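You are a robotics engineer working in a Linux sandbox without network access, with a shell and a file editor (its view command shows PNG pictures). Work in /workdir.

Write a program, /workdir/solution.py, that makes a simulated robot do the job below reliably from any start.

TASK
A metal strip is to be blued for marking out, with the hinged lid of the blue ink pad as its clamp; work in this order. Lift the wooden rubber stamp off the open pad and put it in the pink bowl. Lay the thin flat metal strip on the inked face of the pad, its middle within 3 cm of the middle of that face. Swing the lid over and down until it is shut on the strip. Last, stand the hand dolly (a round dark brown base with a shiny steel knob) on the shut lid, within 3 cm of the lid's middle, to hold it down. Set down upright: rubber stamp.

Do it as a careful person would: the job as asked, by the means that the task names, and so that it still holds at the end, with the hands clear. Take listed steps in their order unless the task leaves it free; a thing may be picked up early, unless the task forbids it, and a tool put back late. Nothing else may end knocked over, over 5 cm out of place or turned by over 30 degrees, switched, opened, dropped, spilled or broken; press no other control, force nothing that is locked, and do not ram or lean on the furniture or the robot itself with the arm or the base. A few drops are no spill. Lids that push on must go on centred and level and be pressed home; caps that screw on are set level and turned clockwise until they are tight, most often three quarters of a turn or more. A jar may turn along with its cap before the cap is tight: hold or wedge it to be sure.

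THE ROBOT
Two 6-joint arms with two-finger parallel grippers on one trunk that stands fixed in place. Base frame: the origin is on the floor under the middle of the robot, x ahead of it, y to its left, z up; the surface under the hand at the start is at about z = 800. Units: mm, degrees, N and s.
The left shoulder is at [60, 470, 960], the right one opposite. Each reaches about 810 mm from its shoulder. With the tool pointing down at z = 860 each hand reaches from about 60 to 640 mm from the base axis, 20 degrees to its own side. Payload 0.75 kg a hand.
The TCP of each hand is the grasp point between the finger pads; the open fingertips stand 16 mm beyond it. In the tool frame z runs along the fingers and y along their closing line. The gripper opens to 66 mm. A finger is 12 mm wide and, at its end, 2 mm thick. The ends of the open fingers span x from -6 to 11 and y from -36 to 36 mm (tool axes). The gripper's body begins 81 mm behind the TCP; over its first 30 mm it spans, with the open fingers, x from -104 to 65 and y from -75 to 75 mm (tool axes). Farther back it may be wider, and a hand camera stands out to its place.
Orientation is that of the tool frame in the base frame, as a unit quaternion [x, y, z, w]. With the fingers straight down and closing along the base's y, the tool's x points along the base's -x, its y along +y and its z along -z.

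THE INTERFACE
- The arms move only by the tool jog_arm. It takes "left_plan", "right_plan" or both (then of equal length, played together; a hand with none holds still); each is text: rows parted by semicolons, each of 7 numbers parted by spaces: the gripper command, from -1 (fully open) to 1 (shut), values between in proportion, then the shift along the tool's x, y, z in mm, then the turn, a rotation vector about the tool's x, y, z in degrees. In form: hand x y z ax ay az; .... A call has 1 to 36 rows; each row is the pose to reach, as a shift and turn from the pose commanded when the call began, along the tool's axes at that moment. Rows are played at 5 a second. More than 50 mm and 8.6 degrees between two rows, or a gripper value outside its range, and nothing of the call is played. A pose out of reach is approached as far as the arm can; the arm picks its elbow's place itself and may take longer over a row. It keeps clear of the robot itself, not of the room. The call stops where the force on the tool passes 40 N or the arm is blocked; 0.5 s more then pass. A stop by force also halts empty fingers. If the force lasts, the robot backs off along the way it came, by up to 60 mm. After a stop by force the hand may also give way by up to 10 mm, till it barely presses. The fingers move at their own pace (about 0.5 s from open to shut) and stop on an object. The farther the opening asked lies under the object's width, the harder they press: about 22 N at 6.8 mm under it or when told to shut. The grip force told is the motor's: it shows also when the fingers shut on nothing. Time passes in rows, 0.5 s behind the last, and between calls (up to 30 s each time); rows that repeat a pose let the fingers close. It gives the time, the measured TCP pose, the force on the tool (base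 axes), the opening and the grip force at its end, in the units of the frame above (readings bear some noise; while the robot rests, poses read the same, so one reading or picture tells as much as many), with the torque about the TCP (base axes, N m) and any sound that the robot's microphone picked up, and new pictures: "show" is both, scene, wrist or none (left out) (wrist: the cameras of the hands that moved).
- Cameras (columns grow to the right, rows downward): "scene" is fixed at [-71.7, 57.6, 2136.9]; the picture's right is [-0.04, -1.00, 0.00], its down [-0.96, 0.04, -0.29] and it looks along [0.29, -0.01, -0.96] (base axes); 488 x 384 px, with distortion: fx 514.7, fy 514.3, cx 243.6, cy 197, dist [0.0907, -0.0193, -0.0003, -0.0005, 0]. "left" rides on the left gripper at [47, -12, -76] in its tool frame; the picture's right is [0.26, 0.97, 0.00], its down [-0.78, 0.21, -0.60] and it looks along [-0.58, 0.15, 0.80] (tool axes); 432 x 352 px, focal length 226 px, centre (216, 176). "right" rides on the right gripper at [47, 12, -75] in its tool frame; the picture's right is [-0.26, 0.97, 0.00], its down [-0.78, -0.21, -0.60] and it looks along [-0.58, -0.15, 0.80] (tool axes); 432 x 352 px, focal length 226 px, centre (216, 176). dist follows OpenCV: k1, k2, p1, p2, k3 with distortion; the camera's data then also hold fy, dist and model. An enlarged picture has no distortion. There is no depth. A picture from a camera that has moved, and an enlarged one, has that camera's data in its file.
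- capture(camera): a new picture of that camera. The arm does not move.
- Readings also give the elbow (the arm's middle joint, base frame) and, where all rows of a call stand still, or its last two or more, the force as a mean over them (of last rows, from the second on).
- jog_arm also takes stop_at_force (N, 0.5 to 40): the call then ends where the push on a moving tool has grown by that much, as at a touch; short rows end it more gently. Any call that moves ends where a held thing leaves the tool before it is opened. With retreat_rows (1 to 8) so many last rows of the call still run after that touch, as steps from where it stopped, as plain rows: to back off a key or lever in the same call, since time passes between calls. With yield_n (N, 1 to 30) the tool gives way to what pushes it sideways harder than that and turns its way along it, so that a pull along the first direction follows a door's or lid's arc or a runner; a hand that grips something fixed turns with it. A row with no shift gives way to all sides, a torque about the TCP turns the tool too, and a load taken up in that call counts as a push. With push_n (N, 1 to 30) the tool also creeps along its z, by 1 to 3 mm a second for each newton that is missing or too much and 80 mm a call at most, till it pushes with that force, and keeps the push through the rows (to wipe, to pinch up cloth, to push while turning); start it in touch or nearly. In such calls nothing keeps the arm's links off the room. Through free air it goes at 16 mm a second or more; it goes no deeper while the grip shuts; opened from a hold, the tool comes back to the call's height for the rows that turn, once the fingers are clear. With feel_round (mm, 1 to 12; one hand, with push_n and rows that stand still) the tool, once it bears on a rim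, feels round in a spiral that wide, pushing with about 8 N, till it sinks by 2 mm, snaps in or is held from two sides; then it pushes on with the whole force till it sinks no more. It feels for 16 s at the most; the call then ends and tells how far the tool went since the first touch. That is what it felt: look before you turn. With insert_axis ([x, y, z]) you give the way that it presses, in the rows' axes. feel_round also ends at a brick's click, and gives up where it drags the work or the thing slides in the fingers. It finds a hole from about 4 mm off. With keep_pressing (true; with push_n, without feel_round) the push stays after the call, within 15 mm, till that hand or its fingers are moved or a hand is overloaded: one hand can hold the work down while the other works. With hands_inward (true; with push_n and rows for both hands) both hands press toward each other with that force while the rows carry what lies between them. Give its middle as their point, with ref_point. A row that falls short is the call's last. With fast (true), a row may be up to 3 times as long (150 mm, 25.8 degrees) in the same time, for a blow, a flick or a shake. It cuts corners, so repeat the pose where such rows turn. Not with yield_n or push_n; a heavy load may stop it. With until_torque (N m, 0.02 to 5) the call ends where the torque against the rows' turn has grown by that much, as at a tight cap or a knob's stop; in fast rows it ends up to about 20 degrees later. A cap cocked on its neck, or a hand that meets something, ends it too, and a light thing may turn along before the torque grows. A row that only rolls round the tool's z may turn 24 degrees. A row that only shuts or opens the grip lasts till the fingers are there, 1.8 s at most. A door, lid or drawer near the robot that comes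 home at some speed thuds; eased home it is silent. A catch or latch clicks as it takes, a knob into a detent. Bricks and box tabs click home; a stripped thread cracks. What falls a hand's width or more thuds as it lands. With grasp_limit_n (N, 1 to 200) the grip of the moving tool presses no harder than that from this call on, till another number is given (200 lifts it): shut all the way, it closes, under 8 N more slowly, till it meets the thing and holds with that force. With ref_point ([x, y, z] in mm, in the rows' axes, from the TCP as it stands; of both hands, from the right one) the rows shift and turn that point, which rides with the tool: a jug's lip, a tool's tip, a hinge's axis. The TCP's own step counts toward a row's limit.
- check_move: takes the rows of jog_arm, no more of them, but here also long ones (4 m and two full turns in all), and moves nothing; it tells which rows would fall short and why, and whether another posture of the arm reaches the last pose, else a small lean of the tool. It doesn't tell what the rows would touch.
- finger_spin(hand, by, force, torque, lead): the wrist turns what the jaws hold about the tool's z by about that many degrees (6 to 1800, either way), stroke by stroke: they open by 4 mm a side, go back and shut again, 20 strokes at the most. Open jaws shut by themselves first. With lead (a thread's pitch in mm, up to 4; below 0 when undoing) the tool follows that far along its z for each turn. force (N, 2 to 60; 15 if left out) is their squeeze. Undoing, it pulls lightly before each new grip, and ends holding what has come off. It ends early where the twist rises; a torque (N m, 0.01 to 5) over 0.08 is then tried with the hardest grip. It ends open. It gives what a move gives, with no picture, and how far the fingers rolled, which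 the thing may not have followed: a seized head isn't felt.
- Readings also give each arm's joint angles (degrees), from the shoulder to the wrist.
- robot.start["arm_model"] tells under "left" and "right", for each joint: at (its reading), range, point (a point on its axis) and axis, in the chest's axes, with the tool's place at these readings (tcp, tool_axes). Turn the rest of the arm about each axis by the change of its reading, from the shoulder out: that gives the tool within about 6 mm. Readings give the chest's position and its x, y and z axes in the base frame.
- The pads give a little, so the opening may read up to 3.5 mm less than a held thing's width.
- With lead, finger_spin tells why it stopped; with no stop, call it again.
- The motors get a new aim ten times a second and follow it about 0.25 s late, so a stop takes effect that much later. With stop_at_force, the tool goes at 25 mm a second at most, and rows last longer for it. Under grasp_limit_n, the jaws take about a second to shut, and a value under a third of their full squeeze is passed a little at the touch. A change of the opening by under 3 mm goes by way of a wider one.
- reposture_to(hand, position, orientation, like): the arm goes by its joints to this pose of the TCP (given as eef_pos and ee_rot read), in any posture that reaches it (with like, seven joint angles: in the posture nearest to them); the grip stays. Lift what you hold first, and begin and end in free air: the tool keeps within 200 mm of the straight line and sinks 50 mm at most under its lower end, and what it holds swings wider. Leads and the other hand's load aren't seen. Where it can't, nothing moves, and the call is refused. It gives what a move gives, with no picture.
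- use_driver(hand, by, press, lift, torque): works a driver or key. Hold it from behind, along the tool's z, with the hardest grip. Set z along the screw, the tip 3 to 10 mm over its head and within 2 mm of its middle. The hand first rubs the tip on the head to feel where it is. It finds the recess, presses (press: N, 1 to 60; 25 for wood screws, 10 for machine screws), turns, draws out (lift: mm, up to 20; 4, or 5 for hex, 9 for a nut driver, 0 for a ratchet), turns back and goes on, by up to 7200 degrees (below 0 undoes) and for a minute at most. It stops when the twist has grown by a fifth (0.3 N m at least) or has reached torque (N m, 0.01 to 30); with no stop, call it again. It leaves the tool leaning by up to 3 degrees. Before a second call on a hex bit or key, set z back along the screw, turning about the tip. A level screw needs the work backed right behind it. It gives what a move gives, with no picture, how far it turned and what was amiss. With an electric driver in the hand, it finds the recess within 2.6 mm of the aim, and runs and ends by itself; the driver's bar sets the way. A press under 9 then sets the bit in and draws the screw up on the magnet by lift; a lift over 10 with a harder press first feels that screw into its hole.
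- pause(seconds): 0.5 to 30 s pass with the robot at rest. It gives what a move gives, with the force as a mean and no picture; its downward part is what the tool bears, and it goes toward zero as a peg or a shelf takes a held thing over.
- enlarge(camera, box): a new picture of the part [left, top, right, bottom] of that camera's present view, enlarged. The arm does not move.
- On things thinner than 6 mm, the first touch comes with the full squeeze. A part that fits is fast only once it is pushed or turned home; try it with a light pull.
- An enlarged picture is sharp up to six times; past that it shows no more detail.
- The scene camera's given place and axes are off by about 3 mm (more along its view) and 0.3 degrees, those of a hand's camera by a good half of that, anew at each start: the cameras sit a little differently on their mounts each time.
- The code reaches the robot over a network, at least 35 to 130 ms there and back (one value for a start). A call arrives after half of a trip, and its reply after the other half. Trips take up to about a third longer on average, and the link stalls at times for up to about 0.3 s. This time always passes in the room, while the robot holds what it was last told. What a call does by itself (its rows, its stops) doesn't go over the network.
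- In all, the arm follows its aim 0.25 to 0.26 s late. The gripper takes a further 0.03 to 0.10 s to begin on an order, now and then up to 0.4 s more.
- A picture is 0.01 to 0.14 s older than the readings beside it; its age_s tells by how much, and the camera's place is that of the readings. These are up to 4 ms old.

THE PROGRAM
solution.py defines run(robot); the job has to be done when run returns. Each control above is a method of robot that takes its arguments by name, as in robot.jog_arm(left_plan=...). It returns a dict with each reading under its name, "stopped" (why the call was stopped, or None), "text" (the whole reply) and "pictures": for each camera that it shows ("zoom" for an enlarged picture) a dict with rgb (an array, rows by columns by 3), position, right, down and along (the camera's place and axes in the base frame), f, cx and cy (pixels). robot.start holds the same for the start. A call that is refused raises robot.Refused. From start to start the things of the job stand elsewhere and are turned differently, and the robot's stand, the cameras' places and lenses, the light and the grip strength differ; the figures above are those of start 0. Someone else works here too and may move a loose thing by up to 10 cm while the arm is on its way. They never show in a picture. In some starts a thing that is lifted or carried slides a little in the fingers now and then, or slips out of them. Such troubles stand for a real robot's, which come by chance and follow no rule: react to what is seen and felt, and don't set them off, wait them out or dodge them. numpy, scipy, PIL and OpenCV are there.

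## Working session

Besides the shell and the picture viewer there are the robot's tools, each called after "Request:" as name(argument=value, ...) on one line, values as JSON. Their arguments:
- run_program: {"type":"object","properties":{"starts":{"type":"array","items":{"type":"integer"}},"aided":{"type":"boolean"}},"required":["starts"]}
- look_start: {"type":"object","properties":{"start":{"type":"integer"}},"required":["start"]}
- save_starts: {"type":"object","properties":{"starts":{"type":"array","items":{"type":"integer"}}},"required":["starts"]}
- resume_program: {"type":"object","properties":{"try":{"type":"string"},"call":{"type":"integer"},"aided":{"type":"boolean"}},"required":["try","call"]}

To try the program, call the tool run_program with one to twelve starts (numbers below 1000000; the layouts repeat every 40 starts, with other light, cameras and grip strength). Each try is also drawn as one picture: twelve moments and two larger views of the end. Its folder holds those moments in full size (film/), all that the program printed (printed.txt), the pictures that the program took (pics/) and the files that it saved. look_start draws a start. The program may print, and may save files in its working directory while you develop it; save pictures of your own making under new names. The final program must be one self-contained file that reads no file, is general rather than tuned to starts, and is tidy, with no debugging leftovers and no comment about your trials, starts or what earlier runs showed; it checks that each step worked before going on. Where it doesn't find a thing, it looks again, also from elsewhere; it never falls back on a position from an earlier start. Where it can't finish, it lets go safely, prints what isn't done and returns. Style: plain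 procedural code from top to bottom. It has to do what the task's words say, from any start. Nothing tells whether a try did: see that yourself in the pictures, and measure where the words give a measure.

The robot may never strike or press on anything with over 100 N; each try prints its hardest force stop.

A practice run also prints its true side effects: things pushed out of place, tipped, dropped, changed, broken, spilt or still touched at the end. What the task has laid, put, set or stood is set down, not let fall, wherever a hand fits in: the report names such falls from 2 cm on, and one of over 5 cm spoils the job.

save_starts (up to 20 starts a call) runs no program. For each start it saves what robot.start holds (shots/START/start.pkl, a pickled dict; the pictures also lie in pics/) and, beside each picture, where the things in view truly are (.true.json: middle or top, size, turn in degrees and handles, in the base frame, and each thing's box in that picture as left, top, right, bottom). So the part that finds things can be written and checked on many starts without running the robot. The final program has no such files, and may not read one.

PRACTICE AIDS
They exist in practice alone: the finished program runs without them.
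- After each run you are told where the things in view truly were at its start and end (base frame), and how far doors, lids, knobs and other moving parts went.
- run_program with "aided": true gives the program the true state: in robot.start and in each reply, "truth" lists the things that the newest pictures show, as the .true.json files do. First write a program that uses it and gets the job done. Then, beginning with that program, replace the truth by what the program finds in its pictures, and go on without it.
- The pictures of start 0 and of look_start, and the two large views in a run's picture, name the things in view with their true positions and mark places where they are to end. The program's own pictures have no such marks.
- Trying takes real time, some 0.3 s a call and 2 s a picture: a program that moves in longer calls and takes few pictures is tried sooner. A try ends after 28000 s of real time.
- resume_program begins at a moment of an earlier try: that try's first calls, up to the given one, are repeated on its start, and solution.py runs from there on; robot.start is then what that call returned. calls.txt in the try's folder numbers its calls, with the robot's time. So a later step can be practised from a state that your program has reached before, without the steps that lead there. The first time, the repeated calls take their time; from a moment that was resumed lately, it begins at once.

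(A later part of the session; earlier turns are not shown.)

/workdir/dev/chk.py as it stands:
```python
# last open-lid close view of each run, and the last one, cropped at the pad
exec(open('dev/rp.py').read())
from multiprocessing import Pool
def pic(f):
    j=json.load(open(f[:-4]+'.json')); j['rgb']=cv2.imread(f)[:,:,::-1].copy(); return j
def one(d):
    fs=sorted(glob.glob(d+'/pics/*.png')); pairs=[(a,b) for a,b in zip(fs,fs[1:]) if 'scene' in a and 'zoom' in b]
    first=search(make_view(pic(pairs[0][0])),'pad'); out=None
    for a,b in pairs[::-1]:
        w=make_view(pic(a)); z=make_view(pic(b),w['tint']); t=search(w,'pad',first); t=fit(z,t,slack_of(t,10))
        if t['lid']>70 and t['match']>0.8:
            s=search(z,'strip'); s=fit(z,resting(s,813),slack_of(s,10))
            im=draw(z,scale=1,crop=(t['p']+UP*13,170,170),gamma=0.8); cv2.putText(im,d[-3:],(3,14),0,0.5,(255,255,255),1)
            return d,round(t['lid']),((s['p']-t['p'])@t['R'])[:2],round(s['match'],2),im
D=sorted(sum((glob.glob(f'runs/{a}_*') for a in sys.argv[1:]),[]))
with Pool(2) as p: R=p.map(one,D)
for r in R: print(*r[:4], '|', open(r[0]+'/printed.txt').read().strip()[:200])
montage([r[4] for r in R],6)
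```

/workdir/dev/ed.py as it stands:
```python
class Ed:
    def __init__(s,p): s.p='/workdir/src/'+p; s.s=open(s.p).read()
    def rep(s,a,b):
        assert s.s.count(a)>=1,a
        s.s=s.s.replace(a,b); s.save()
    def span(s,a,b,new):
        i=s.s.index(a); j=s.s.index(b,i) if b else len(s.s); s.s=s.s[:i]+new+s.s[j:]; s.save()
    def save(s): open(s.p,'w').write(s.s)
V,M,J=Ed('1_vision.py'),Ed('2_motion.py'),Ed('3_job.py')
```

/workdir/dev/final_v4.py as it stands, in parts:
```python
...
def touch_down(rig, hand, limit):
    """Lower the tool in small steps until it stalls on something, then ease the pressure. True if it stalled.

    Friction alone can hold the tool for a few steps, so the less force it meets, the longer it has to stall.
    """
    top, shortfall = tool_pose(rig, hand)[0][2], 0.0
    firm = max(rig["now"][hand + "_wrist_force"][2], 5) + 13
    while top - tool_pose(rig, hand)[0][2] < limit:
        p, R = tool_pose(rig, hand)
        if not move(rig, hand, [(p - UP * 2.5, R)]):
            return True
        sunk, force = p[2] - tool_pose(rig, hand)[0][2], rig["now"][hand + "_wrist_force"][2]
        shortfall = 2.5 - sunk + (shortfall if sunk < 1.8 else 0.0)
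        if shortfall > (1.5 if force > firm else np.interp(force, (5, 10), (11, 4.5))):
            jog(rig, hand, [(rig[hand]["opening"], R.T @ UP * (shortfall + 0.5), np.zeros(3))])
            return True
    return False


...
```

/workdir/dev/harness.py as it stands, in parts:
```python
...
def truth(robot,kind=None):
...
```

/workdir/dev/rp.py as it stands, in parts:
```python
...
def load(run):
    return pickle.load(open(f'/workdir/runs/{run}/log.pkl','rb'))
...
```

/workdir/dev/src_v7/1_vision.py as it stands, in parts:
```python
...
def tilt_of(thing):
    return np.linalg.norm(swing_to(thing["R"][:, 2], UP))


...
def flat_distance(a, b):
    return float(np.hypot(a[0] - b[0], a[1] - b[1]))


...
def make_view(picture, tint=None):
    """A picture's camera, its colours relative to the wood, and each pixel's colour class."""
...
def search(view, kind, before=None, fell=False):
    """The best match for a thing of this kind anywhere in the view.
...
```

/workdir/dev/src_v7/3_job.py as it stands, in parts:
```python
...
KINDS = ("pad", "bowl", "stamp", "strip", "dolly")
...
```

View /workdir/runs/056_start285/film.png

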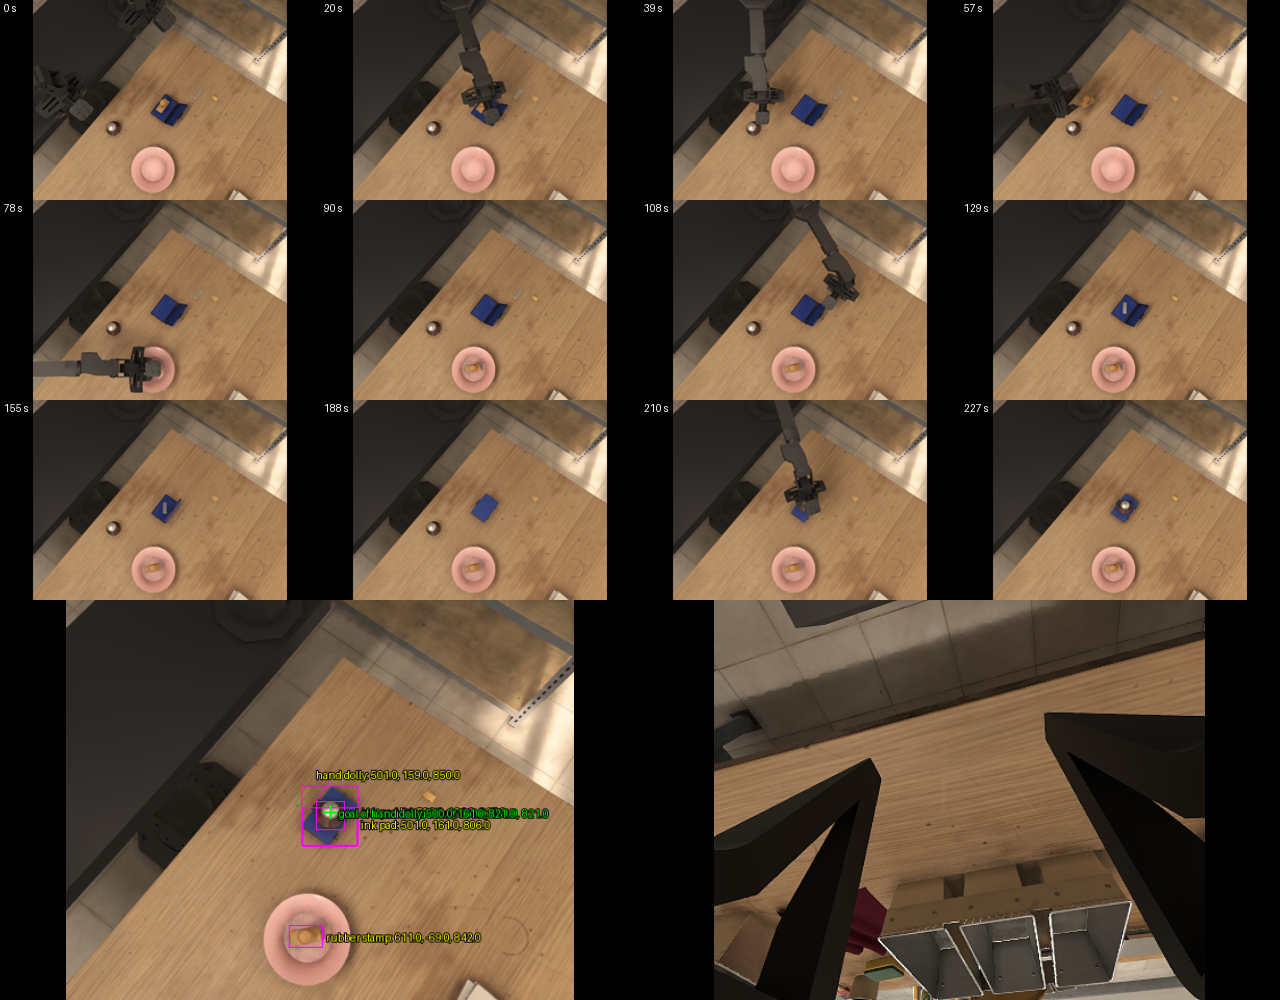

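Request:
run_program(starts=[288,289,290,291,292,293,294,295,296,297,298,299])

```text
start 288: the program ran to its end; ended at 175 s after 116 calls; force stops 0; side effects: none; picture: runs/057_start288/film.png
truly, at the start (base frame, mm): rubber stamp middle [355.0, 50.0, 851.0], turned -90.0 degrees; pink bowl top [567.0, -172.0, 804.0], turned 17.0 degrees; aluminium offcut middle [275.0, 100.0, 801.0], turned -90.0 degrees; ink pad middle [365.0, 50.0, 806.0], turned -90.0 degrees; ink pad lid middle [426.0, 50.0, 841.0], turned to 120.6 degrees (shut 0.0, open 170.0); hand dolly middle [271.0, 35.0, 831.0], turned 21.0 degrees; wood chip middle [515.0, 220.0, 802.0], turned -90.0 degrees; pink bowl middle [567.0, -172.0, 828.0], turned 17.0 degrees
truly, at the end (base frame, mm): rubber stamp middle [564.0, -168.0, 842.0], turned -118.0 degrees; pink bowl top [568.0, -172.0, 804.0], turned 18.0 degrees; ink pad middle [367.0, 51.0, 806.0], turned -90.0 degrees; ink pad lid middle [367.0, 51.0, 817.0], turned to 0.7 degrees (shut 0.0, open 170.0); hand dolly middle [368.0, 49.0, 850.0], turned 31.0 degrees; wood chip middle [515.0, 220.0, 802.0], turned -90.0 degrees
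truly, parts that move: ink pad lid turns from 0 (shut) to 170 (open) degrees: 120.6 at the start, 0.3 to 121.6 on the way, 0.7 at the end

start 289: the program ran to its end; ended at 206 s after 145 calls; force stops 0; side effects: none; picture: runs/057_start289/film.png
truly, at the start (base frame, mm): rubber stamp middle [490.0, 11.0, 851.0], turned -90.0 degrees; pink bowl top [638.0, -132.0, 804.0], turned -87.0 degrees; aluminium offcut middle [569.0, 126.0, 801.0], turned -90.0 degrees; ink pad middle [500.0, 11.0, 806.0], turned -90.0 degrees; ink pad lid middle [561.0, 11.0, 841.0], turned to 120.6 degrees (shut 0.0, open 170.0); hand dolly middle [352.0, -96.0, 831.0], turned -5.0 degrees; pink bowl middle [638.0, -132.0, 828.0], turned -87.0 degrees; wood chip middle [650.0, 181.0, 802.0], turned -90.0 degrees
truly, at the end (base frame, mm): rubber stamp middle [636.0, -130.0, 842.0], turned -108.0 degrees; pink bowl top [638.0, -132.0, 804.0], turned -87.0 degrees; ink pad middle [497.0, 14.0, 806.0], turned -91.0 degrees; ink pad lid middle [496.0, 14.0, 817.0], turned to 0.6 degrees (shut 0.0, open 170.0); hand dolly middle [494.0, 14.0, 850.0], turned 11.0 degrees
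truly, parts that move: ink pad lid turns from 0 (shut) to 170 (open) degrees: 120.6 at the start, 0.3 to 121.7 on the way, 0.6 at the end

start 290: the program ran to its end; ended at 185 s after 136 calls; force stops 0; side effects: none; picture: runs/057_start290/film.png
truly, at the start (base frame, mm): rubber stamp middle [440.0, -16.0, 851.0], turned -90.0 degrees; pink bowl top [653.0, -169.0, 804.0], turned 144.0 degrees; aluminium offcut middle [451.0, 223.0, 801.0], turned -90.0 degrees; ink pad middle [450.0, -16.0, 806.0], turned -90.0 degrees; ink pad lid middle [511.0, -16.0, 841.0], turned to 120.6 degrees (shut 0.0, open 170.0); hand dolly middle [292.0, -101.0, 831.0], turned -143.0 degrees; wood chip middle [600.0, 154.0, 802.0], turned -90.0 degrees; pink bowl middle [653.0, -169.0, 828.0], turned 144.0 degrees
truly, at the end (base frame, mm): rubber stamp middle [654.0, -170.0, 842.0], turned -113.0 degrees; aluminium offcut middle [446.0, -18.0, 814.0], turned -72.0 degrees; ink pad middle [445.0, -16.0, 806.0], turned -90.0 degrees; ink pad lid middle [444.0, -16.0, 817.0], turned to 0.6 degrees (shut 0.0, open 170.0); hand dolly middle [444.0, -14.0, 850.0], turned -152.0 degrees
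truly, parts that move: ink pad lid turns from 0 (shut) to 170 (open) degrees: 120.6 at the start, 0.4 to 122.1 on the way, 0.6 at the end

start 291: the program ran to its end; ended at 186 s after 143 calls; force stops 0; side effects: none; picture: runs/057_start291/film.png
truly, at the start (base frame, mm): rubber stamp middle [501.0, 50.0, 851.0], turned -90.0 degrees; pink bowl top [658.0, -169.0, 804.0], turned -116.0 degrees; aluminium offcut middle [594.0, 184.0, 801.0], turned -90.0 degrees; ink pad middle [511.0, 50.0, 806.0], turned -90.0 degrees; ink pad lid middle [572.0, 50.0, 841.0], turned to 120.6 degrees (shut 0.0, open 170.0); hand dolly middle [377.0, -184.0, 831.0], turned 25.0 degrees; pink bowl middle [658.0, -169.0, 828.0], turned -116.0 degrees
truly, at the end (base frame, mm): rubber stamp middle [662.0, -169.0, 842.0], turned -114.0 degrees; pink bowl top [658.0, -169.0, 804.0], turned -116.0 degrees; ink pad middle [504.0, 53.0, 806.0], turned -92.0 degrees; ink pad lid middle [503.0, 53.0, 817.0], turned to 0.6 degrees (shut 0.0, open 170.0); hand dolly middle [502.0, 52.0, 850.0], turned 52.0 degrees
truly, parts that move: ink pad lid turns from 0 (shut) to 170 (open) degrees: 120.6 at the start, 0.2 to 123.1 on the way, 0.6 at the end

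start 292: the program ran to its end; ended at 199 s after 147 calls; force stops 0; side effects: none; picture: runs/057_start292/film.png
truly, at the start (base frame, mm): rubber stamp middle [390.0, 136.0, 851.0], turned -90.0 degrees; pink bowl top [531.0, -100.0, 804.0], turned 18.0 degrees; aluminium offcut middle [326.0, 308.0, 801.0], turned -90.0 degrees; ink pad middle [400.0, 136.0, 806.0], turned -90.0 degrees; ink pad lid middle [461.0, 136.0, 841.0], turned to 120.6 degrees (shut 0.0, open 170.0); hand dolly middle [269.0, 8.0, 831.0], turned -83.0 degrees; pink bowl middle [531.0, -100.0, 828.0], turned 18.0 degrees; wood chip middle [550.0, 306.0, 802.0], turned -90.0 degrees
truly, at the end (base frame, mm): rubber stamp middle [530.0, -100.0, 842.0], turned -114.0 degrees; pink bowl top [533.0, -99.0, 804.0], turned 18.0 degrees; ink pad middle [401.0, 137.0, 806.0], turned -90.0 degrees; ink pad lid middle [401.0, 137.0, 817.0], turned to 0.6 degrees (shut 0.0, open 170.0); hand dolly middle [402.0, 136.0, 850.0], turned -62.0 degrees; wood chip middle [550.0, 306.0, 802.0], turned -90.0 degrees; large loaf tin set middle [645.0, -450.0, 855.0], turned -90.0 degrees
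truly, parts that move: ink pad lid turns from 0 (shut) to 170 (open) degrees: 120.6 at the start, 0.2 to 121.4 on the way, 0.6 at the end

start 293: the program ran to its end; ended at 183 s after 131 calls; force stops 0; side effects: none; picture: runs/057_start293/film.png
truly, at the start (base frame, mm): rubber stamp middle [372.0, 0.0, 851.0], turned -90.0 degrees; pink bowl top [596.0, -157.0, 804.0], turned -63.0 degrees; aluminium offcut middle [467.0, 265.0, 801.0], turned -90.0 degrees; ink pad middle [382.0, 0.0, 806.0], turned -90.0 degrees; ink pad lid middle [443.0, 0.0, 841.0], turned to 120.6 degrees (shut 0.0, open 170.0); hand dolly middle [271.0, -149.0, 831.0], turned -163.0 degrees; wood chip middle [532.0, 170.0, 802.0], turned -90.0 degrees; pink bowl middle [596.0, -157.0, 828.0], turned -63.0 degrees
truly, at the end (base frame, mm): rubber stamp middle [597.0, -155.0, 842.0], turned -111.0 degrees; pink bowl top [597.0, -157.0, 804.0], turned -62.0 degrees; aluminium offcut middle [380.0, -5.0, 814.0], turned -56.0 degrees; ink pad middle [377.0, -4.0, 806.0], turned -89.0 degrees; ink pad lid middle [377.0, -4.0, 817.0], turned to 0.7 degrees (shut 0.0, open 170.0); hand dolly middle [375.0, -2.0, 850.0], turned -163.0 degrees
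truly, parts that move: ink pad lid turns from 0 (shut) to 170 (open) degrees: 120.6 at the start, 0.4 to 122.8 on the way, 0.7 at the end

start 294: the program ran to its end; ended at 189 s after 127 calls; force stops 0; side effects: none; picture: runs/057_start294/film.png
truly, at the start (base frame, mm): rubber stamp middle [409.0, 0.0, 851.0], turned -90.0 degrees; pink bowl top [527.0, -230.0, 804.0], turned 167.0 degrees; aluminium offcut middle [522.0, 121.0, 801.0], turned -90.0 degrees; ink pad middle [419.0, 0.0, 806.0], turned -90.0 degrees; ink pad lid middle [480.0, 0.0, 841.0], turned to 120.6 degrees (shut 0.0, open 170.0); hand dolly middle [296.0, -159.0, 831.0], turned 2.0 degrees; pink bowl middle [527.0, -230.0, 828.0], turned 167.0 degrees; wood chip middle [569.0, 170.0, 802.0], turned -90.0 degrees; large loaf tin set middle [695.0, -550.0, 855.0], turned -90.0 degrees
truly, at the end (base frame, mm): rubber stamp middle [526.0, -227.0, 842.0], turned -115.0 degrees; aluminium offcut middle [413.0, -5.0, 814.0], turned -73.0 degrees; ink pad middle [419.0, -4.0, 806.0], turned -90.0 degrees; ink pad lid middle [418.0, -4.0, 816.0], turned to 0.6 degrees (shut 0.0, open 170.0); hand dolly middle [421.0, -4.0, 850.0], turned 2.0 degrees; pink bowl middle [528.0, -230.0, 828.0], turned 167.0 degrees
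truly, parts that move: ink pad lid turns from 0 (shut) to 170 (open) degrees: 120.6 at the start, 0.4 to 121.2 on the way, 0.6 at the end

start 295: the program ran to its end; ended at 182 s after 129 calls; force stops 0; side effects: none; picture: runs/057_start295/film.png
truly, at the start (base frame, mm): rubber stamp middle [490.0, 100.0, 851.0], turned -90.0 degrees; pink bowl top [617.0, -125.0, 804.0], turned -131.0 degrees; aluminium offcut middle [398.0, 138.0, 801.0], turned -90.0 degrees; ink pad middle [500.0, 100.0, 806.0], turned -90.0 degrees; ink pad lid middle [561.0, 100.0, 841.0], turned to 120.6 degrees (shut 0.0, open 170.0); hand dolly middle [411.0, -5.0, 831.0], turned -95.0 degrees; pink bowl middle [617.0, -125.0, 828.0], turned -131.0 degrees
truly, at the end (base frame, mm): rubber stamp middle [617.0, -123.0, 842.0], turned -112.0 degrees; ink pad middle [496.0, 98.0, 806.0], turned -89.0 degrees; ink pad lid middle [495.0, 98.0, 817.0], turned to 0.7 degrees (shut 0.0, open 170.0); hand dolly middle [498.0, 97.0, 850.0], turned -81.0 degrees
truly, parts that move: ink pad lid turns from 0 (shut) to 170 (open) degrees: 120.6 at the start, 0.3 to 122 on the way, 0.7 at the end

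start 296: the program ran to its end; ended at 216 s after 158 calls; force stops 0; side effects: none; picture: runs/057_start296/film.png
truly, at the start (base frame, mm): rubber stamp middle [398.0, 50.0, 851.0], turned -90.0 degrees; pink bowl top [586.0, -59.0, 804.0], turned -62.0 degrees; aluminium offcut middle [310.0, 132.0, 801.0], turned -90.0 degrees; ink pad middle [408.0, 50.0, 806.0], turned -90.0 degrees; ink pad lid middle [469.0, 50.0, 841.0], turned to 120.6 degrees (shut 0.0, open 170.0); hand dolly middle [350.0, -98.0, 831.0], turned 12.0 degrees; wood chip middle [558.0, 220.0, 802.0], turned -90.0 degrees; pink bowl middle [586.0, -59.0, 828.0], turned -62.0 degrees
truly, at the end (base frame, mm): rubber stamp middle [585.0, -58.0, 842.0], turned -112.0 degrees; ink pad middle [409.0, 50.0, 806.0], turned -90.0 degrees; ink pad lid middle [408.0, 50.0, 817.0], turned to 0.8 degrees (shut 0.0, open 170.0); hand dolly middle [407.0, 54.0, 850.0], turned 19.0 degrees
truly, parts that move: ink pad lid turns from 0 (shut) to 170 (open) degrees: 120.6 at the start, 0.4 to 121.8 on the way, 0.8 at the end

start 297: the program ran to its end; ended at 190 s after 142 calls; force stops 0; side effects: none; picture: runs/057_start297/film.png
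truly, at the start (base frame, mm): rubber stamp middle [390.0, 110.0, 851.0], turned -90.0 degrees; pink bowl top [558.0, -135.0, 804.0], turned -40.0 degrees; aluminium offcut middle [403.0, 348.0, 801.0], turned -90.0 degrees; ink pad middle [400.0, 110.0, 806.0], turned -90.0 degrees; ink pad lid middle [461.0, 110.0, 841.0], turned to 120.6 degrees (shut 0.0, open 170.0); hand dolly middle [280.0, 86.0, 831.0], turned 71.0 degrees; pink bowl middle [558.0, -135.0, 828.0], turned -40.0 degrees; wood chip middle [550.0, 280.0, 802.0], turned -90.0 degrees
truly, at the end (base frame, mm): rubber stamp middle [558.0, -135.0, 842.0], turned -118.0 degrees; pink bowl top [559.0, -135.0, 804.0], turned -40.0 degrees; ink pad middle [401.0, 112.0, 806.0], turned -90.0 degrees; ink pad lid middle [401.0, 112.0, 817.0], turned to 0.6 degrees (shut 0.0, open 170.0); hand dolly middle [406.0, 112.0, 850.0], turned 85.0 degrees; wood chip middle [550.0, 280.0, 802.0], turned -90.0 degrees; large loaf tin set middle [645.0, -500.0, 855.0], turned -90.0 degrees
truly, parts that move: ink pad lid turns from 0 (shut) to 170 (open) degrees: 120.6 at the start, 0.3 to 122.5 on the way, 0.6 at the end

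start 298: the program ran to its end; ended at 186 s after 134 calls; force stops 0; side effects: none; picture: runs/057_start298/film.png
truly, at the start (base frame, mm): rubber stamp middle [548.0, 50.0, 851.0], turned -90.0 degrees; pink bowl top [644.0, -189.0, 804.0], turned 10.0 degrees; aluminium offcut middle [490.0, 71.0, 801.0], turned -90.0 degrees; ink pad middle [558.0, 50.0, 806.0], turned -90.0 degrees; ink pad lid middle [619.0, 50.0, 841.0], turned to 120.6 degrees (shut 0.0, open 170.0); hand dolly middle [363.0, -1.0, 831.0], turned -176.0 degrees
truly, at the end (base frame, mm): rubber stamp middle [644.0, -190.0, 842.0], turned -112.0 degrees; ink pad middle [553.0, 53.0, 806.0], turned -88.0 degrees; ink pad lid middle [553.0, 53.0, 817.0], turned to 0.6 degrees (shut 0.0, open 170.0); hand dolly middle [552.0, 52.0, 850.0], turned -158.0 degrees
truly, parts that move: ink pad lid turns from 0 (shut) to 170 (open) degrees: 120.6 at the start, 0.2 to 121.1 on the way, 0.6 at the end

start 299: the program ran to its end; ended at 194 s after 140 calls; force stops 0; side effects: none; picture: runs/057_start299/film.png
truly, at the start (base frame, mm): rubber stamp middle [280.0, 0.0, 851.0], turned -90.0 degrees; pink bowl top [494.0, -168.0, 804.0], turned 150.0 degrees; aluminium offcut middle [300.0, 189.0, 801.0], turned -90.0 degrees; ink pad middle [290.0, 0.0, 806.0], turned -90.0 degrees; ink pad lid middle [351.0, 0.0, 841.0], turned to 120.6 degrees (shut 0.0, open 170.0); hand dolly middle [273.0, -259.0, 831.0], turned 45.0 degrees; wood chip middle [440.0, 170.0, 802.0], turned -90.0 degrees; pink bowl middle [494.0, -168.0, 828.0], turned 150.0 degrees
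truly, at the end (base frame, mm): rubber stamp middle [496.0, -169.0, 842.0], turned -119.0 degrees; pink bowl top [495.0, -167.0, 804.0], turned 150.0 degrees; ink pad middle [289.0, 3.0, 806.0], turned -91.0 degrees; ink pad lid middle [288.0, 3.0, 817.0], turned to 0.6 degrees (shut 0.0, open 170.0); hand dolly middle [291.0, 3.0, 850.0], turned 100.0 degrees; wood chip middle [440.0, 170.0, 802.0], turned -90.0 degrees; large loaf tin set middle [645.0, -550.0, 855.0], turned -90.0 degrees; pink bowl middle [495.0, -167.0, 828.0], turned 150.0 degrees
truly, parts that move: ink pad lid turns from 0 (shut) to 170 (open) degrees: 120.6 at the start, 0.2 to 122.2 on the way, 0.6 at the end
```

```bash
cd /workdir && cmp solution.py dev/final_v4.py && python dev/chk.py 057; echo "-- surveys per try (6 = no step repeated)"; for d in runs/056_* runs/057_*; do echo -n "$(basename $d):$(ls $d/pics | grep -c 'scene.png') "; done; echo; head -5 runs/057_start296/calls.txt; grep -il "stop\|left the tool\|thud" runs/05[67]_*/calls.txt runs/05[67]_*/printed.txt
```

```text
runs/057_start288 85 [ 2.4 -1.4] 0.99 | 
runs/057_start289 89 [-3.  -2.3] 1.0 | 
runs/057_start290 89 [ 1.  -2.2] 1.0 | 
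runs/057_start291 88 [ 0.1 -1.1] 1.0 | 
runs/057_start292 88 [-2.9 -2.7] 1.0 | 
runs/057_start293 91 [ 2.  -1.8] 1.0 | 
runs/057_start294 86 [-5.4 -0.9] 1.0 | 
runs/057_start295 121 [ 4.6 -0.1] 1.0 | 
runs/057_start296 87 [-8.3 -3.4] 1.0 | 
runs/057_start297 85 [-1.6  1.5] 1.0 | 
runs/057_start298 87 [2.4 0.4] 1.0 | 
runs/057_start299 84 [-1.7 -3.7] 1.0 | 
-- surveys per try (6 = no step repeated)
056_start276:7 056_start277:7 056_start278:8 056_start279:7 056_start280:7 056_start281:7 056_start282:7 056_start283:7 056_start284:7 056_start285:8 056_start286:8 056_start287:7 057_start288:7 057_start289:8 057_start290:7 057_start291:7 057_start292:8 057_start293:7 057_start294:7 057_start295:7 057_start296:8 057_start297:8 057_start298:7 057_start299:8 
1 2.6 s jog_arm
2 5.6 s jog_arm
3 5.7 s capture
4 7.0 s enlarge
5 7.3 s enlarge
```

View /workdir/dev/a.png

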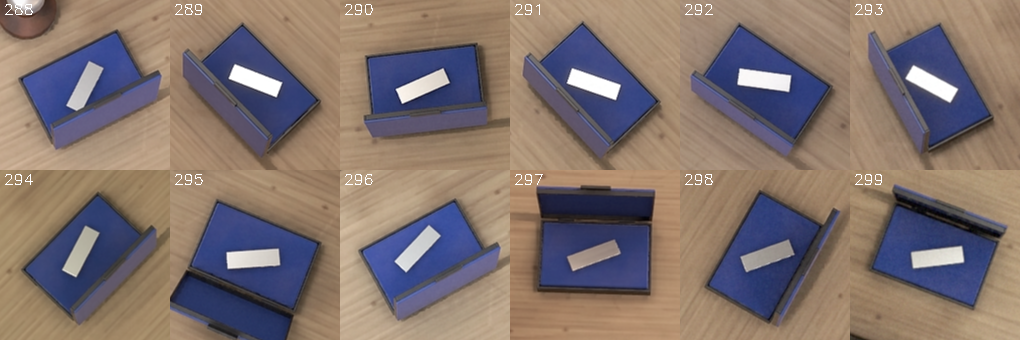

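```bash
cd /workdir && cat > dev/ex.py <<'EOF'
# what each survey of a try saw, and which hand worked in between
exec(open('dev/rp.py').read())
from multiprocessing import Pool
def pic(f):
    j=json.load(open(f[:-4]+'.json')); j['rgb']=cv2.imread(f)[:,:,::-1].copy(); return j
def one(d):
    fs=sorted(glob.glob(d+'/pics/*.png')); out=[d]; last={}; hands=[]; first=True
    for f in fs:
        n=f.split('/')[-1]
        if 'left' in n or 'right' in n: hands.append(n.split('_')[1][0]+n[:3])
        if 'scene' in n and not n.startswith('000'):
            w=make_view(pic(f)); s=''
            for k in KINDS:
                if k=='strip' and last['pad']['lid']<75: continue
                t=search(w,k,last.get(k))
                if not t['match']: s+=f' {k} unseen'; continue
                o=last.get(k); last[k]=t
                if o is None or flat_distance(o['p'],t['p'])>9 or abs(o['lid']-t['lid'])>12:
                    s+=f" {k}{t['p'][:2].round().astype(int)}"+(f" lid{t['lid']:.0f}" if k=='pad' else '')+(f" tilt{tilt_of(t):.0f}" if tilt_of(t)>10 else '')+(f" m{t['match']:.1f}" if t['match']<0.7 else '')
            out.append(f"  {n[:3]} {'' if first else (hands[0]+'..'+hands[-1][1:]+' x%d'%len(hands) if hands else '-')}:{s}"); hands=[]; first=False
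    return '\n'.join(out)
with Pool(2) as p: print('\n'.join(p.map(one,[glob.glob(f'runs/0[5-9][6-9]_start{a}')[-1] for a in sys.argv[1:]])))
EOF
python dev/ex.py 278 285 286 289 292 296 297 299
```

```text
runs/056_start278
  004 : pad[564  44] lid120 bowl[ 705 -165] stamp[554  45] strip[495 111] dolly[ 408 -166]
  040 r010..026 x5: stamp[ 708 -169]
  080 l046..066 x5: strip[565  41]
  097 l086..090 x3: pad[562  45] lid89
  125 l103..122 x4: pad[558  46] lid20
  147 l130..142 x5: dolly[ 431 -128]
  178 l152..163 x5: dolly[565  40]
runs/056_start285
  004 : pad[502 157] lid121 bowl[616 -74] stamp[490 160] strip[582 297] dolly[381 -45]
  037 l011..023 x5: stamp[359  80]
  073 r045..057 x5: stamp[613 -73]
  109 l080..099 x5: strip[502 158]
  126 l114..119 x3: pad[505 157] lid87
  153 l131..150 x4: pad[500 157] lid23
  185 l158..171 x5: dolly[500 160]
runs/056_start286
  004 : pad[634 145] lid120 bowl[594 -83] stamp[628 146] strip[624 280] dolly[477 133]
  035 l010..022 x5: stamp[402  -1]
  068 r041..054 x5: stamp[593 -83]
  104 l074..091 x5: strip[638 145]
  121 l110..116 x3: pad[627 145] lid87
  147 l126..144 x4: pad[621 145] lid18
  176 l152..162 x5: dolly[626 145]
runs/057_start289
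  004 : pad[496  11] lid121 bowl[ 634 -131] stamp[483   9] strip[564 126] dolly[347 -96]
  037 r011..022 x5: stamp[ 632 -131]
  054 l044..049 x3: strip[617 169]
  091 l061..078 x5: strip[488   9]
  109 l097..102 x3: pad[494  13] lid87
  133 l114..130 x4: pad[489  16] lid33
  168 l138..153 x5: pad[492  15] lid9 dolly[486  11]
runs/057_start292
  004 : pad[398 135] lid121 bowl[ 530 -101] stamp[387 135] strip[324 307] dolly[266   6]
  037 r011..023 x5: stamp[ 530 -104]
  055 l044..050 x3: strip[329 234]
  094 l061..081 x5: strip[396 132]
  112 l100..105 x3: pad[400 136] lid86
  143 l117..140 x4: pad[397 138] lid27
  170 l148..158 x5: dolly[398 134]
runs/057_start296
  004 : pad[406  46] lid121 bowl[584 -63] stamp[394  48] strip[309 127] dolly[ 348 -102]
  038 r011..027 x5: stamp[691 511] tilt31 m0.3
  062 r043..047 x2: stamp[583 -62]
  102 l069..089 x5: strip[398  44]
  120 l108..113 x3: pad[408  46] lid87
  146 l125..143 x4: pad[405  45] lid26
  182 r151..165 x5: dolly[401  53]
runs/057_start297
  004 : pad[406 109] lid116 bowl[ 564 -135] stamp[404 109] strip[294  89] m0.6 dolly[287  84]
  040 r010..026 x6: stamp[ 570 -137] strip[409 347]
  057 l047..052 x3: strip[479 406]
  096 l064..082 x5: strip[411 113]
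  113 l102..106 x3: pad[407 111] lid85
  138 l118..135 x4: pad[407 111] lid4
  165 l143..153 x5: dolly[421 112]
runs/057_start299
  004 : pad[283  -3] lid117 bowl[ 485 -170] stamp[275  -2] strip[293 185] dolly[ 266 -262]
  036 r011..023 x5: stamp[ 491 -173]
  076 l043..063 x5: strip[284  -6]
  095 l082..088 x3: pad[283  -1] lid84
  121 l101..118 x4: pad[280   0] lid13
  136 r126..132 x3: dolly[ 340 -277]
  164 r141..152 x5: dolly[287   0]
```

```bash
cd /workdir && python - <<'EOF'
import cv2,glob,numpy as np
def row(d,a,b,kinds,n=6):
    fs=[f for f in sorted(glob.glob(d+'/pics/*.png')) if a<=int(f.split('/')[-1][:3])<=b and any(k in f.split('/')[-1] for k in kinds)]
    print(d,[f.split('/')[-1] for f in fs]); ims=[]
    for f in fs[:n]:
        im=cv2.resize(cv2.imread(f),(260,210),interpolation=cv2.INTER_AREA); cv2.putText(im,d[-3:]+' '+f.split('/')[-1][:-4],(3,14),0,0.5,(255,255,255),1); ims.append(im)
    while len(ims)<n: ims.append(np.zeros((210,260,3),np.uint8))
    return np.hstack(ims)
cv2.imwrite('dev/b.png',np.vstack([row('runs/056_start278',130,149,('left','zoom')),row('runs/057_start296',20,42,('right','zoom')),row('runs/057_start296',43,66,('right','zoom')),
  row('runs/057_start289',44,56,('left','zoom')),row('runs/057_start299',126,139,('right','zoom'))]))
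EOF
sed -n 105,125p runs/056_start278/calls.txt | tr '\n' ';'
```

```text
runs/056_start278 ['130_left.png', '133_left.png', '136_left.png', '139_left.png', '142_left.png', '148_zoom.png', '149_zoom.png']
runs/057_start296 ['020_right.png', '024_right.png', '027_right.png', '039_zoom.png', '040_zoom.png', '041_zoom.png', '042_zoom.png']
runs/057_start296 ['043_right.png', '047_right.png', '063_zoom.png', '064_zoom.png', '065_zoom.png', '066_zoom.png']
runs/057_start289 ['044_left.png', '046_left.png', '049_left.png', '055_zoom.png', '056_zoom.png']
runs/057_start299 ['126_right.png', '128_right.png', '132_right.png', '137_zoom.png', '138_zoom.png', '139_zoom.png']
105 140.1 s capture;106 140.5 s enlarge;107 140.8 s enlarge;108 141.3 s enlarge;109 146.7 s jog_arm;110 146.8 s capture;111 148.5 s jog_arm;112 148.6 s capture;113 151.0 s jog_arm;114 151.8 s jog_arm;115 151.8 s capture;116 154.5 s jog_arm;117 155.8 s jog_arm;118 155.9 s capture;119 158.7 s jog_arm;120 158.8 s capture;121 162.1 s jog_arm;122 163.6 s jog_arm;123 167.8 s jog_arm;124 167.8 s capture;125 168.2 s enlarge;
```

View /workdir/dev/b.png

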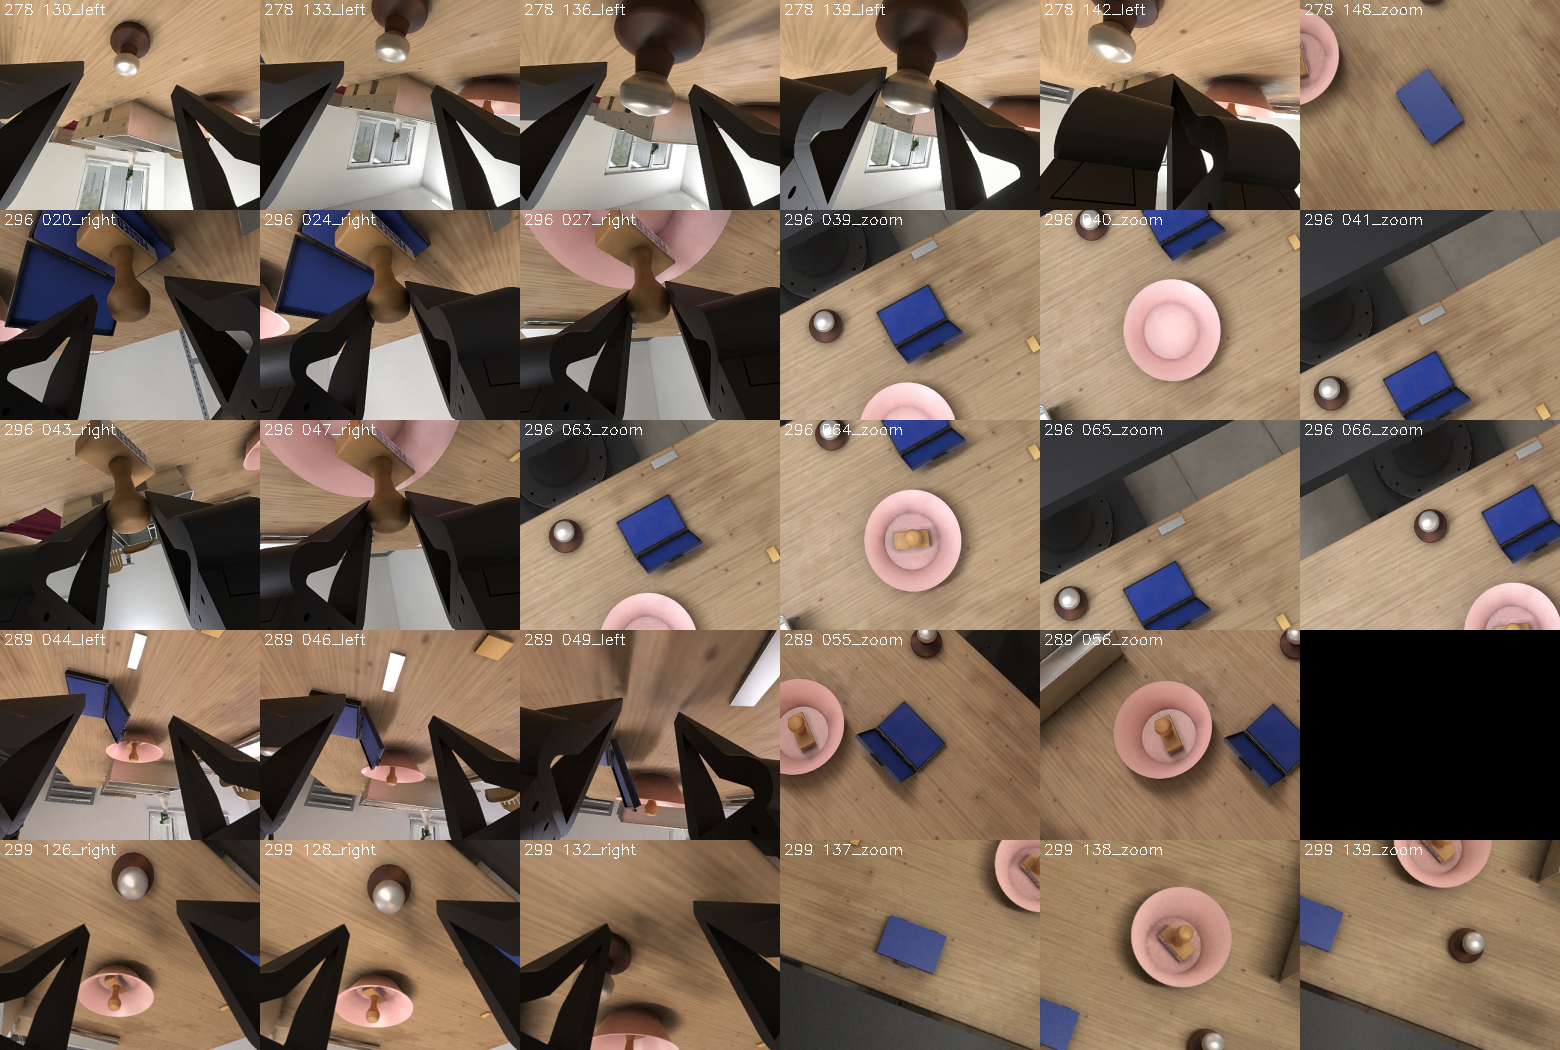

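```bash
cd /workdir && sed -n 14,45p runs/057_start296/calls.txt | tr '\n' ';'; echo; ls runs/057_start296/pics | grep png | sed -n 1,26p | tr '\n' ' '; python - <<'EOF'
import json
for n in ('024_right','027_right','047_right'):
    j=json.load(open(f'/workdir/runs/057_start296/pics/{n}.json')); print(n,j['position'],j['along'])
EOF
cat > solution.py <<'EOF'
import sys
sys.path.insert(0,'/workdir/dev')
import harness
def run(robot):
    s=robot.start
    print(s['stopped'],s['right_eef_pos'],s['right_wrist_force'],s['right_width'],s['right_joint angles'])
    print(harness.truth(robot,'stamp'))
EOF
```

```text
14 20.0 s jog_arm;15 20.9 s jog_arm;16 21.7 s jog_arm;17 21.8 s capture;18 29.1 s jog_arm;19 30.5 s jog_arm;20 30.6 s capture;21 36.1 s jog_arm;22 36.2 s capture;23 38.6 s jog_arm;24 39.4 s jog_arm;25 40.2 s jog_arm;26 41.1 s jog_arm;27 42.0 s jog_arm;28 43.0 s jog_arm;29 43.8 s jog_arm;30 47.9 s jog_arm;31 48.0 s capture;32 48.5 s enlarge;33 48.8 s enlarge;34 49.4 s enlarge;35 49.9 s enlarge;36 50.1 s capture;37 57.2 s jog_arm;38 58.4 s jog_arm;39 58.5 s capture;40 61.2 s jog_arm;41 62.1 s jog_arm;42 63.0 s jog_arm;43 63.8 s jog_arm;44 64.7 s jog_arm;45 65.5 s jog_arm;
000_left.png 000_right.png 000_scene.png 004_scene.png 005_zoom.png 006_zoom.png 007_zoom.png 008_zoom.png 011_right.png 013_right.png 020_right.png 024_right.png 027_right.png 038_scene.png 039_zoom.png 040_zoom.png 041_zoom.png 042_zoom.png 043_right.png 047_right.png 062_scene.png 063_zoom.png 064_zoom.png 065_zoom.png 066_zoom.png 069_left.png 024_right [344.1, -18.1, 932.5] [0.61, 0.6828, -0.4021]
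027_right [514.5, -100.3, 970.1] [0.8056, 0.4224, -0.4156]
047_right [520.6, -94.3, 978.1] [0.7824, 0.4328, -0.4478]
```

Request:
resume_program(try="057_start296", call=28, aided=true)

```text
start 296: the program ran to its end; ended at 43 s after 1 calls; force stops 0; side effects: stamp is still touched; picture: runs/058_start296/film.png
truly, at the start (base frame, mm): rubber stamp middle [398.0, 50.0, 851.0], turned -90.0 degrees; pink bowl top [586.0, -59.0, 804.0], turned -62.0 degrees; aluminium offcut middle [310.0, 132.0, 801.0], turned -90.0 degrees; ink pad middle [408.0, 50.0, 806.0], turned -90.0 degrees; ink pad lid middle [469.0, 50.0, 841.0], turned to 120.6 degrees (shut 0.0, open 170.0); hand dolly middle [350.0, -98.0, 831.0], turned 12.0 degrees; wood chip middle [558.0, 220.0, 802.0], turned -90.0 degrees; pink bowl middle [586.0, -59.0, 828.0], turned -62.0 degrees
truly, at the end (base frame, mm): rubber stamp middle [586.0, -58.0, 854.0], turned -112.0 degrees; pink bowl top [586.0, -59.0, 804.0], turned -62.0 degrees; aluminium offcut middle [310.0, 132.0, 801.0], turned -90.0 degrees; ink pad middle [408.0, 50.0, 806.0], turned -90.0 degrees; ink pad lid middle [469.0, 50.0, 840.0], turned to 120.7 degrees (shut 0.0, open 170.0); hand dolly middle [350.0, -98.0, 831.0], turned 12.0 degrees; pink bowl middle [586.0, -59.0, 828.0], turned -62.0 degrees; wood chip middle [558.0, 220.0, 802.0], turned -90.0 degrees; small tin lid middle [965.0, -88.0, 825.0], turned -4.0 degrees; small tin lid middle [965.0, -84.0, 805.0], turned -4.0 degrees; small tin lid middle [967.0, -86.0, 815.0], turned 4.0 degrees
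truly, parts that move: ink pad lid turns from 0 (shut) to 170 (open) degrees: 120.6 at the start, 120.6 to 120.7 on the way, 120.7 at the end
None [588.9, -60.1, 878.5] [17.0, 11.2, -0.2] 26.3 [36.3, 53.1, 0.0, 44.6, 6.1, 53.7, -1.9]
[([586.0, -58.0, 854.0], -112.0, 3)]
```

Request:
resume_program(try="057_start296", call=24, aided=true)

```text
start 296: the program ran to its end; ended at 40 s after 1 calls; force stops 0; side effects: stamp is still touched; picture: runs/059_start296/film.png
truly, at the start (base frame, mm): rubber stamp middle [398.0, 50.0, 851.0], turned -90.0 degrees; pink bowl top [586.0, -59.0, 804.0], turned -62.0 degrees; aluminium offcut middle [310.0, 132.0, 801.0], turned -90.0 degrees; ink pad middle [408.0, 50.0, 806.0], turned -90.0 degrees; ink pad lid middle [469.0, 50.0, 841.0], turned to 120.6 degrees (shut 0.0, open 170.0); hand dolly middle [350.0, -98.0, 831.0], turned 12.0 degrees; wood chip middle [558.0, 220.0, 802.0], turned -90.0 degrees; pink bowl middle [586.0, -59.0, 828.0], turned -62.0 degrees
truly, at the end (base frame, mm): rubber stamp middle [583.0, -59.0, 853.0], turned -112.0 degrees; pink bowl top [586.0, -59.0, 804.0], turned -62.0 degrees; aluminium offcut middle [310.0, 132.0, 801.0], turned -90.0 degrees; ink pad middle [408.0, 50.0, 806.0], turned -90.0 degrees; ink pad lid middle [469.0, 50.0, 840.0], turned to 120.7 degrees (shut 0.0, open 170.0); hand dolly middle [350.0, -98.0, 831.0], turned 12.0 degrees; pink bowl middle [586.0, -59.0, 828.0], turned -62.0 degrees; wood chip middle [558.0, 220.0, 802.0], turned -90.0 degrees; small tin lid middle [965.0, -88.0, 825.0], turned -4.0 degrees; small tin lid middle [965.0, -84.0, 805.0], turned -4.0 degrees; small tin lid middle [967.0, -86.0,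 815.0], turned 4.0 degrees
truly, parts that move: ink pad lid turns from 0 (shut) to 170 (open) degrees: 120.6 at the start, 120.6 to 120.7 on the way, 120.7 at the end
None [586.2, -61.2, 877.1] [27.6, 19.0, -2.3] 26.3 [36.3, 53.2, 0.0, 44.2, 6.4, 55.0, -1.7]
[([583.0, -59.0, 853.0], -112.0, 4)]
```

```bash
cd /workdir && cp dev/final_v4.py solution.py && cmp solution.py dev/final_v4.py && echo restored
```

```text
restored
```

```bash
cd /workdir && cat dev/td2.py; python dev/td2.py 055 | cut -c1-170 | head -70
```

```text
exec(open('dev/rp.py').read())
for d in sorted(glob.glob('runs/'+sys.argv[1]+'_*')):
    try: log=load(d[5:])
    except Exception: continue
    for i in range(2,len(log)-1):
        n,k,o=log[i]; pn,pk,po=log[i-1]
        if n!='jog_arm' or pn!='jog_arm': continue
        h='left' if 'left_plan' in k else 'right'
        if h+'_plan' not in pk: continue
        r=k[h+'_plan'].split(';'); v=np.array(r[0].split(),float)
        if len(r)==1 and not v[4:].any() and v[3]<0 and abs(v[1:4]).max()>1 and o[h+'_width']>22 and o[h+'_gripper_force']<3:
            j=i-1
            while log[j][0]=='jog_arm': j-=1
            a=j
            while log[a][0]!='jog_arm': a-=1
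            z=[log[a][2][h+'_eef_pos'][2]]+[log[q][2][h+'_eef_pos'][2] for q in range(j+1,i)]
            print(d[5:],'down',round(z[0]-z[-1],1),-np.diff(z),np.array([log[q][2][h+'_wrist_force'][2] for q in range(j+1,i)]),'elbow',po[h+'_joint angles'][3],'width',log[i+1][2][h+'_width'])
055_start126 down 9.6 [ 4.1  3.7  1.4 -0.   0.4] [ 4.2  4.6  6.   8.4 12.4] elbow 51.0 width 48.8
055_start206 down 2.8 [2.4 0.1 0.2 0.1] [ 7.1  7.6  8.8 11.1] elbow 52.0 width 15.0
055_start242 down 7.1 [ 2.4  1.9  2.9 -0.2  0.1 -0. ] [ 4.5  5.7  5.7  6.3  9.7 10.2] elbow 54.9 width 14.7
055_start246 down 8.7 [1.1 2.6 1.8 1.8 0.9 0.1 0.4] [ 2.4  2.6  4.1  4.4  5.9  8.3 12.8] elbow 48.9 width 15.1
055_start250 down 7.6 [ 2.1  2.8  2.3  0.4 -0. ] [ 6.   6.6  6.2 10.9 15.5] elbow 96.0 width 14.7
055_start250 down 5.8 [ 4.1  1.4  0.2 -0.   0.1] [3.5 5.7 7.8 9.  9.3] elbow 55.7 width 14.9
055_start251 down 9.5 [ 3.4  3.5  2.5  0.2  0.1 -0.2] [ 5.5  4.5  4.7  7.   9.2 10.6] elbow 54.2 width 14.8
055_start258 down 8.5 [ 2.2  2.   3.4  1.  -0.2 -0.   0.1] [ 3.9  2.5  2.   3.4  6.6  8.7 10.2] elbow 69.1 width 48.6
055_start46 down 7.6 [-0.7  1.3  3.   3.7  0.3 -0.  -0. ] [3.6 4.3 4.9 3.9 5.6 7.4 9.3] elbow 49.5 width 14.8
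055_start6 down 8.0 [ 3.3  2.8  1.5 -0.   0.4] [ 4.5  4.7  6.6  8.6 11.4] elbow 49.8 width 15.0
055_start86 down 5.4 [ 2.4  2.8  0.2 -0. ] [ 4.3  6.9  8.6 11.1] elbow 49.3 width 14.8
```

```bash
cd /workdir && cat > dev/td3.py <<'EOF'
exec(open('dev/rp.py').read())
rows=[]
for d in sorted(sum((glob.glob(f'runs/{a}_*') for a in sys.argv[1:]),[])):
    try: log=load(d[5:])
    except Exception: continue
    for i in range(2,len(log)-1):
        n,k,o=log[i]; pn,pk,po=log[i-1]
        if n!='jog_arm' or pn!='jog_arm': continue
        h='left' if 'left_plan' in k else 'right'
        if h+'_plan' not in pk: continue
        r=k[h+'_plan'].split(';'); v=np.array(r[0].split(),float)
        if len(r)==1 and not v[4:].any() and v[3]<0 and abs(v[1:4]).max()>1:
            rows.append((np.linalg.norm(v[1:4])-0.5,po[h+'_wrist_force'][2],po[h+'_width'],d[5:]))
rows.sort(reverse=True)
print(len(rows),'touch-downs; force at the end: min %.1f median %.1f max %.1f'%tuple(np.percentile([r[1] for r in rows],(0,50,100))))
for r in rows[:14]: print('shortfall %.1f force %.1f width %.0f %s'%r)
EOF
python dev/td3.py 052 053 055
```

```text
116 touch-downs; force at the end: min -7.1 median 10.1 max 22.0
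shortfall 10.5 force 8.5 width 42 053_start274
shortfall 10.0 force 10.0 width 34 053_start251
shortfall 9.9 force 8.6 width 36 053_start235
shortfall 9.9 force 11.2 width 66 053_start146
shortfall 9.8 force 9.5 width 28 053_start247
shortfall 9.4 force 8.8 width 28 053_start146
shortfall 9.3 force 9.9 width 26 055_start206
shortfall 9.2 force 11.3 width 33 053_start274
shortfall 9.1 force 8.9 width 28 055_start246
shortfall 9.1 force 10.0 width 0 055_start242
shortfall 9.0 force 7.8 width 15 055_start242
shortfall 9.0 force 8.5 width 36 055_start242
shortfall 8.7 force 7.2 width 34 053_start244
shortfall 8.7 force 10.6 width 33 055_start86
```

```bash
cd /workdir && python - <<'EOF'
exec(open('dev/ed.py').read())
M.rep("np.interp(force, (5, 10), (11, 4.5))","np.interp(force, (2, 5, 10), (18, 11, 4.5))")
EOF
python dev/build.py && cp solution.py dev/final_v5.py && cp -r src dev/src_v8 && diff dev/final_v4.py solution.py
```

```text
undefined set()
1506 lines
683c683
<         if shortfall > (1.5 if force > firm else np.interp(force, (5, 10), (11, 4.5))):
---
>         if shortfall > (1.5 if force > firm else np.interp(force, (2, 5, 10), (18, 11, 4.5))):
```

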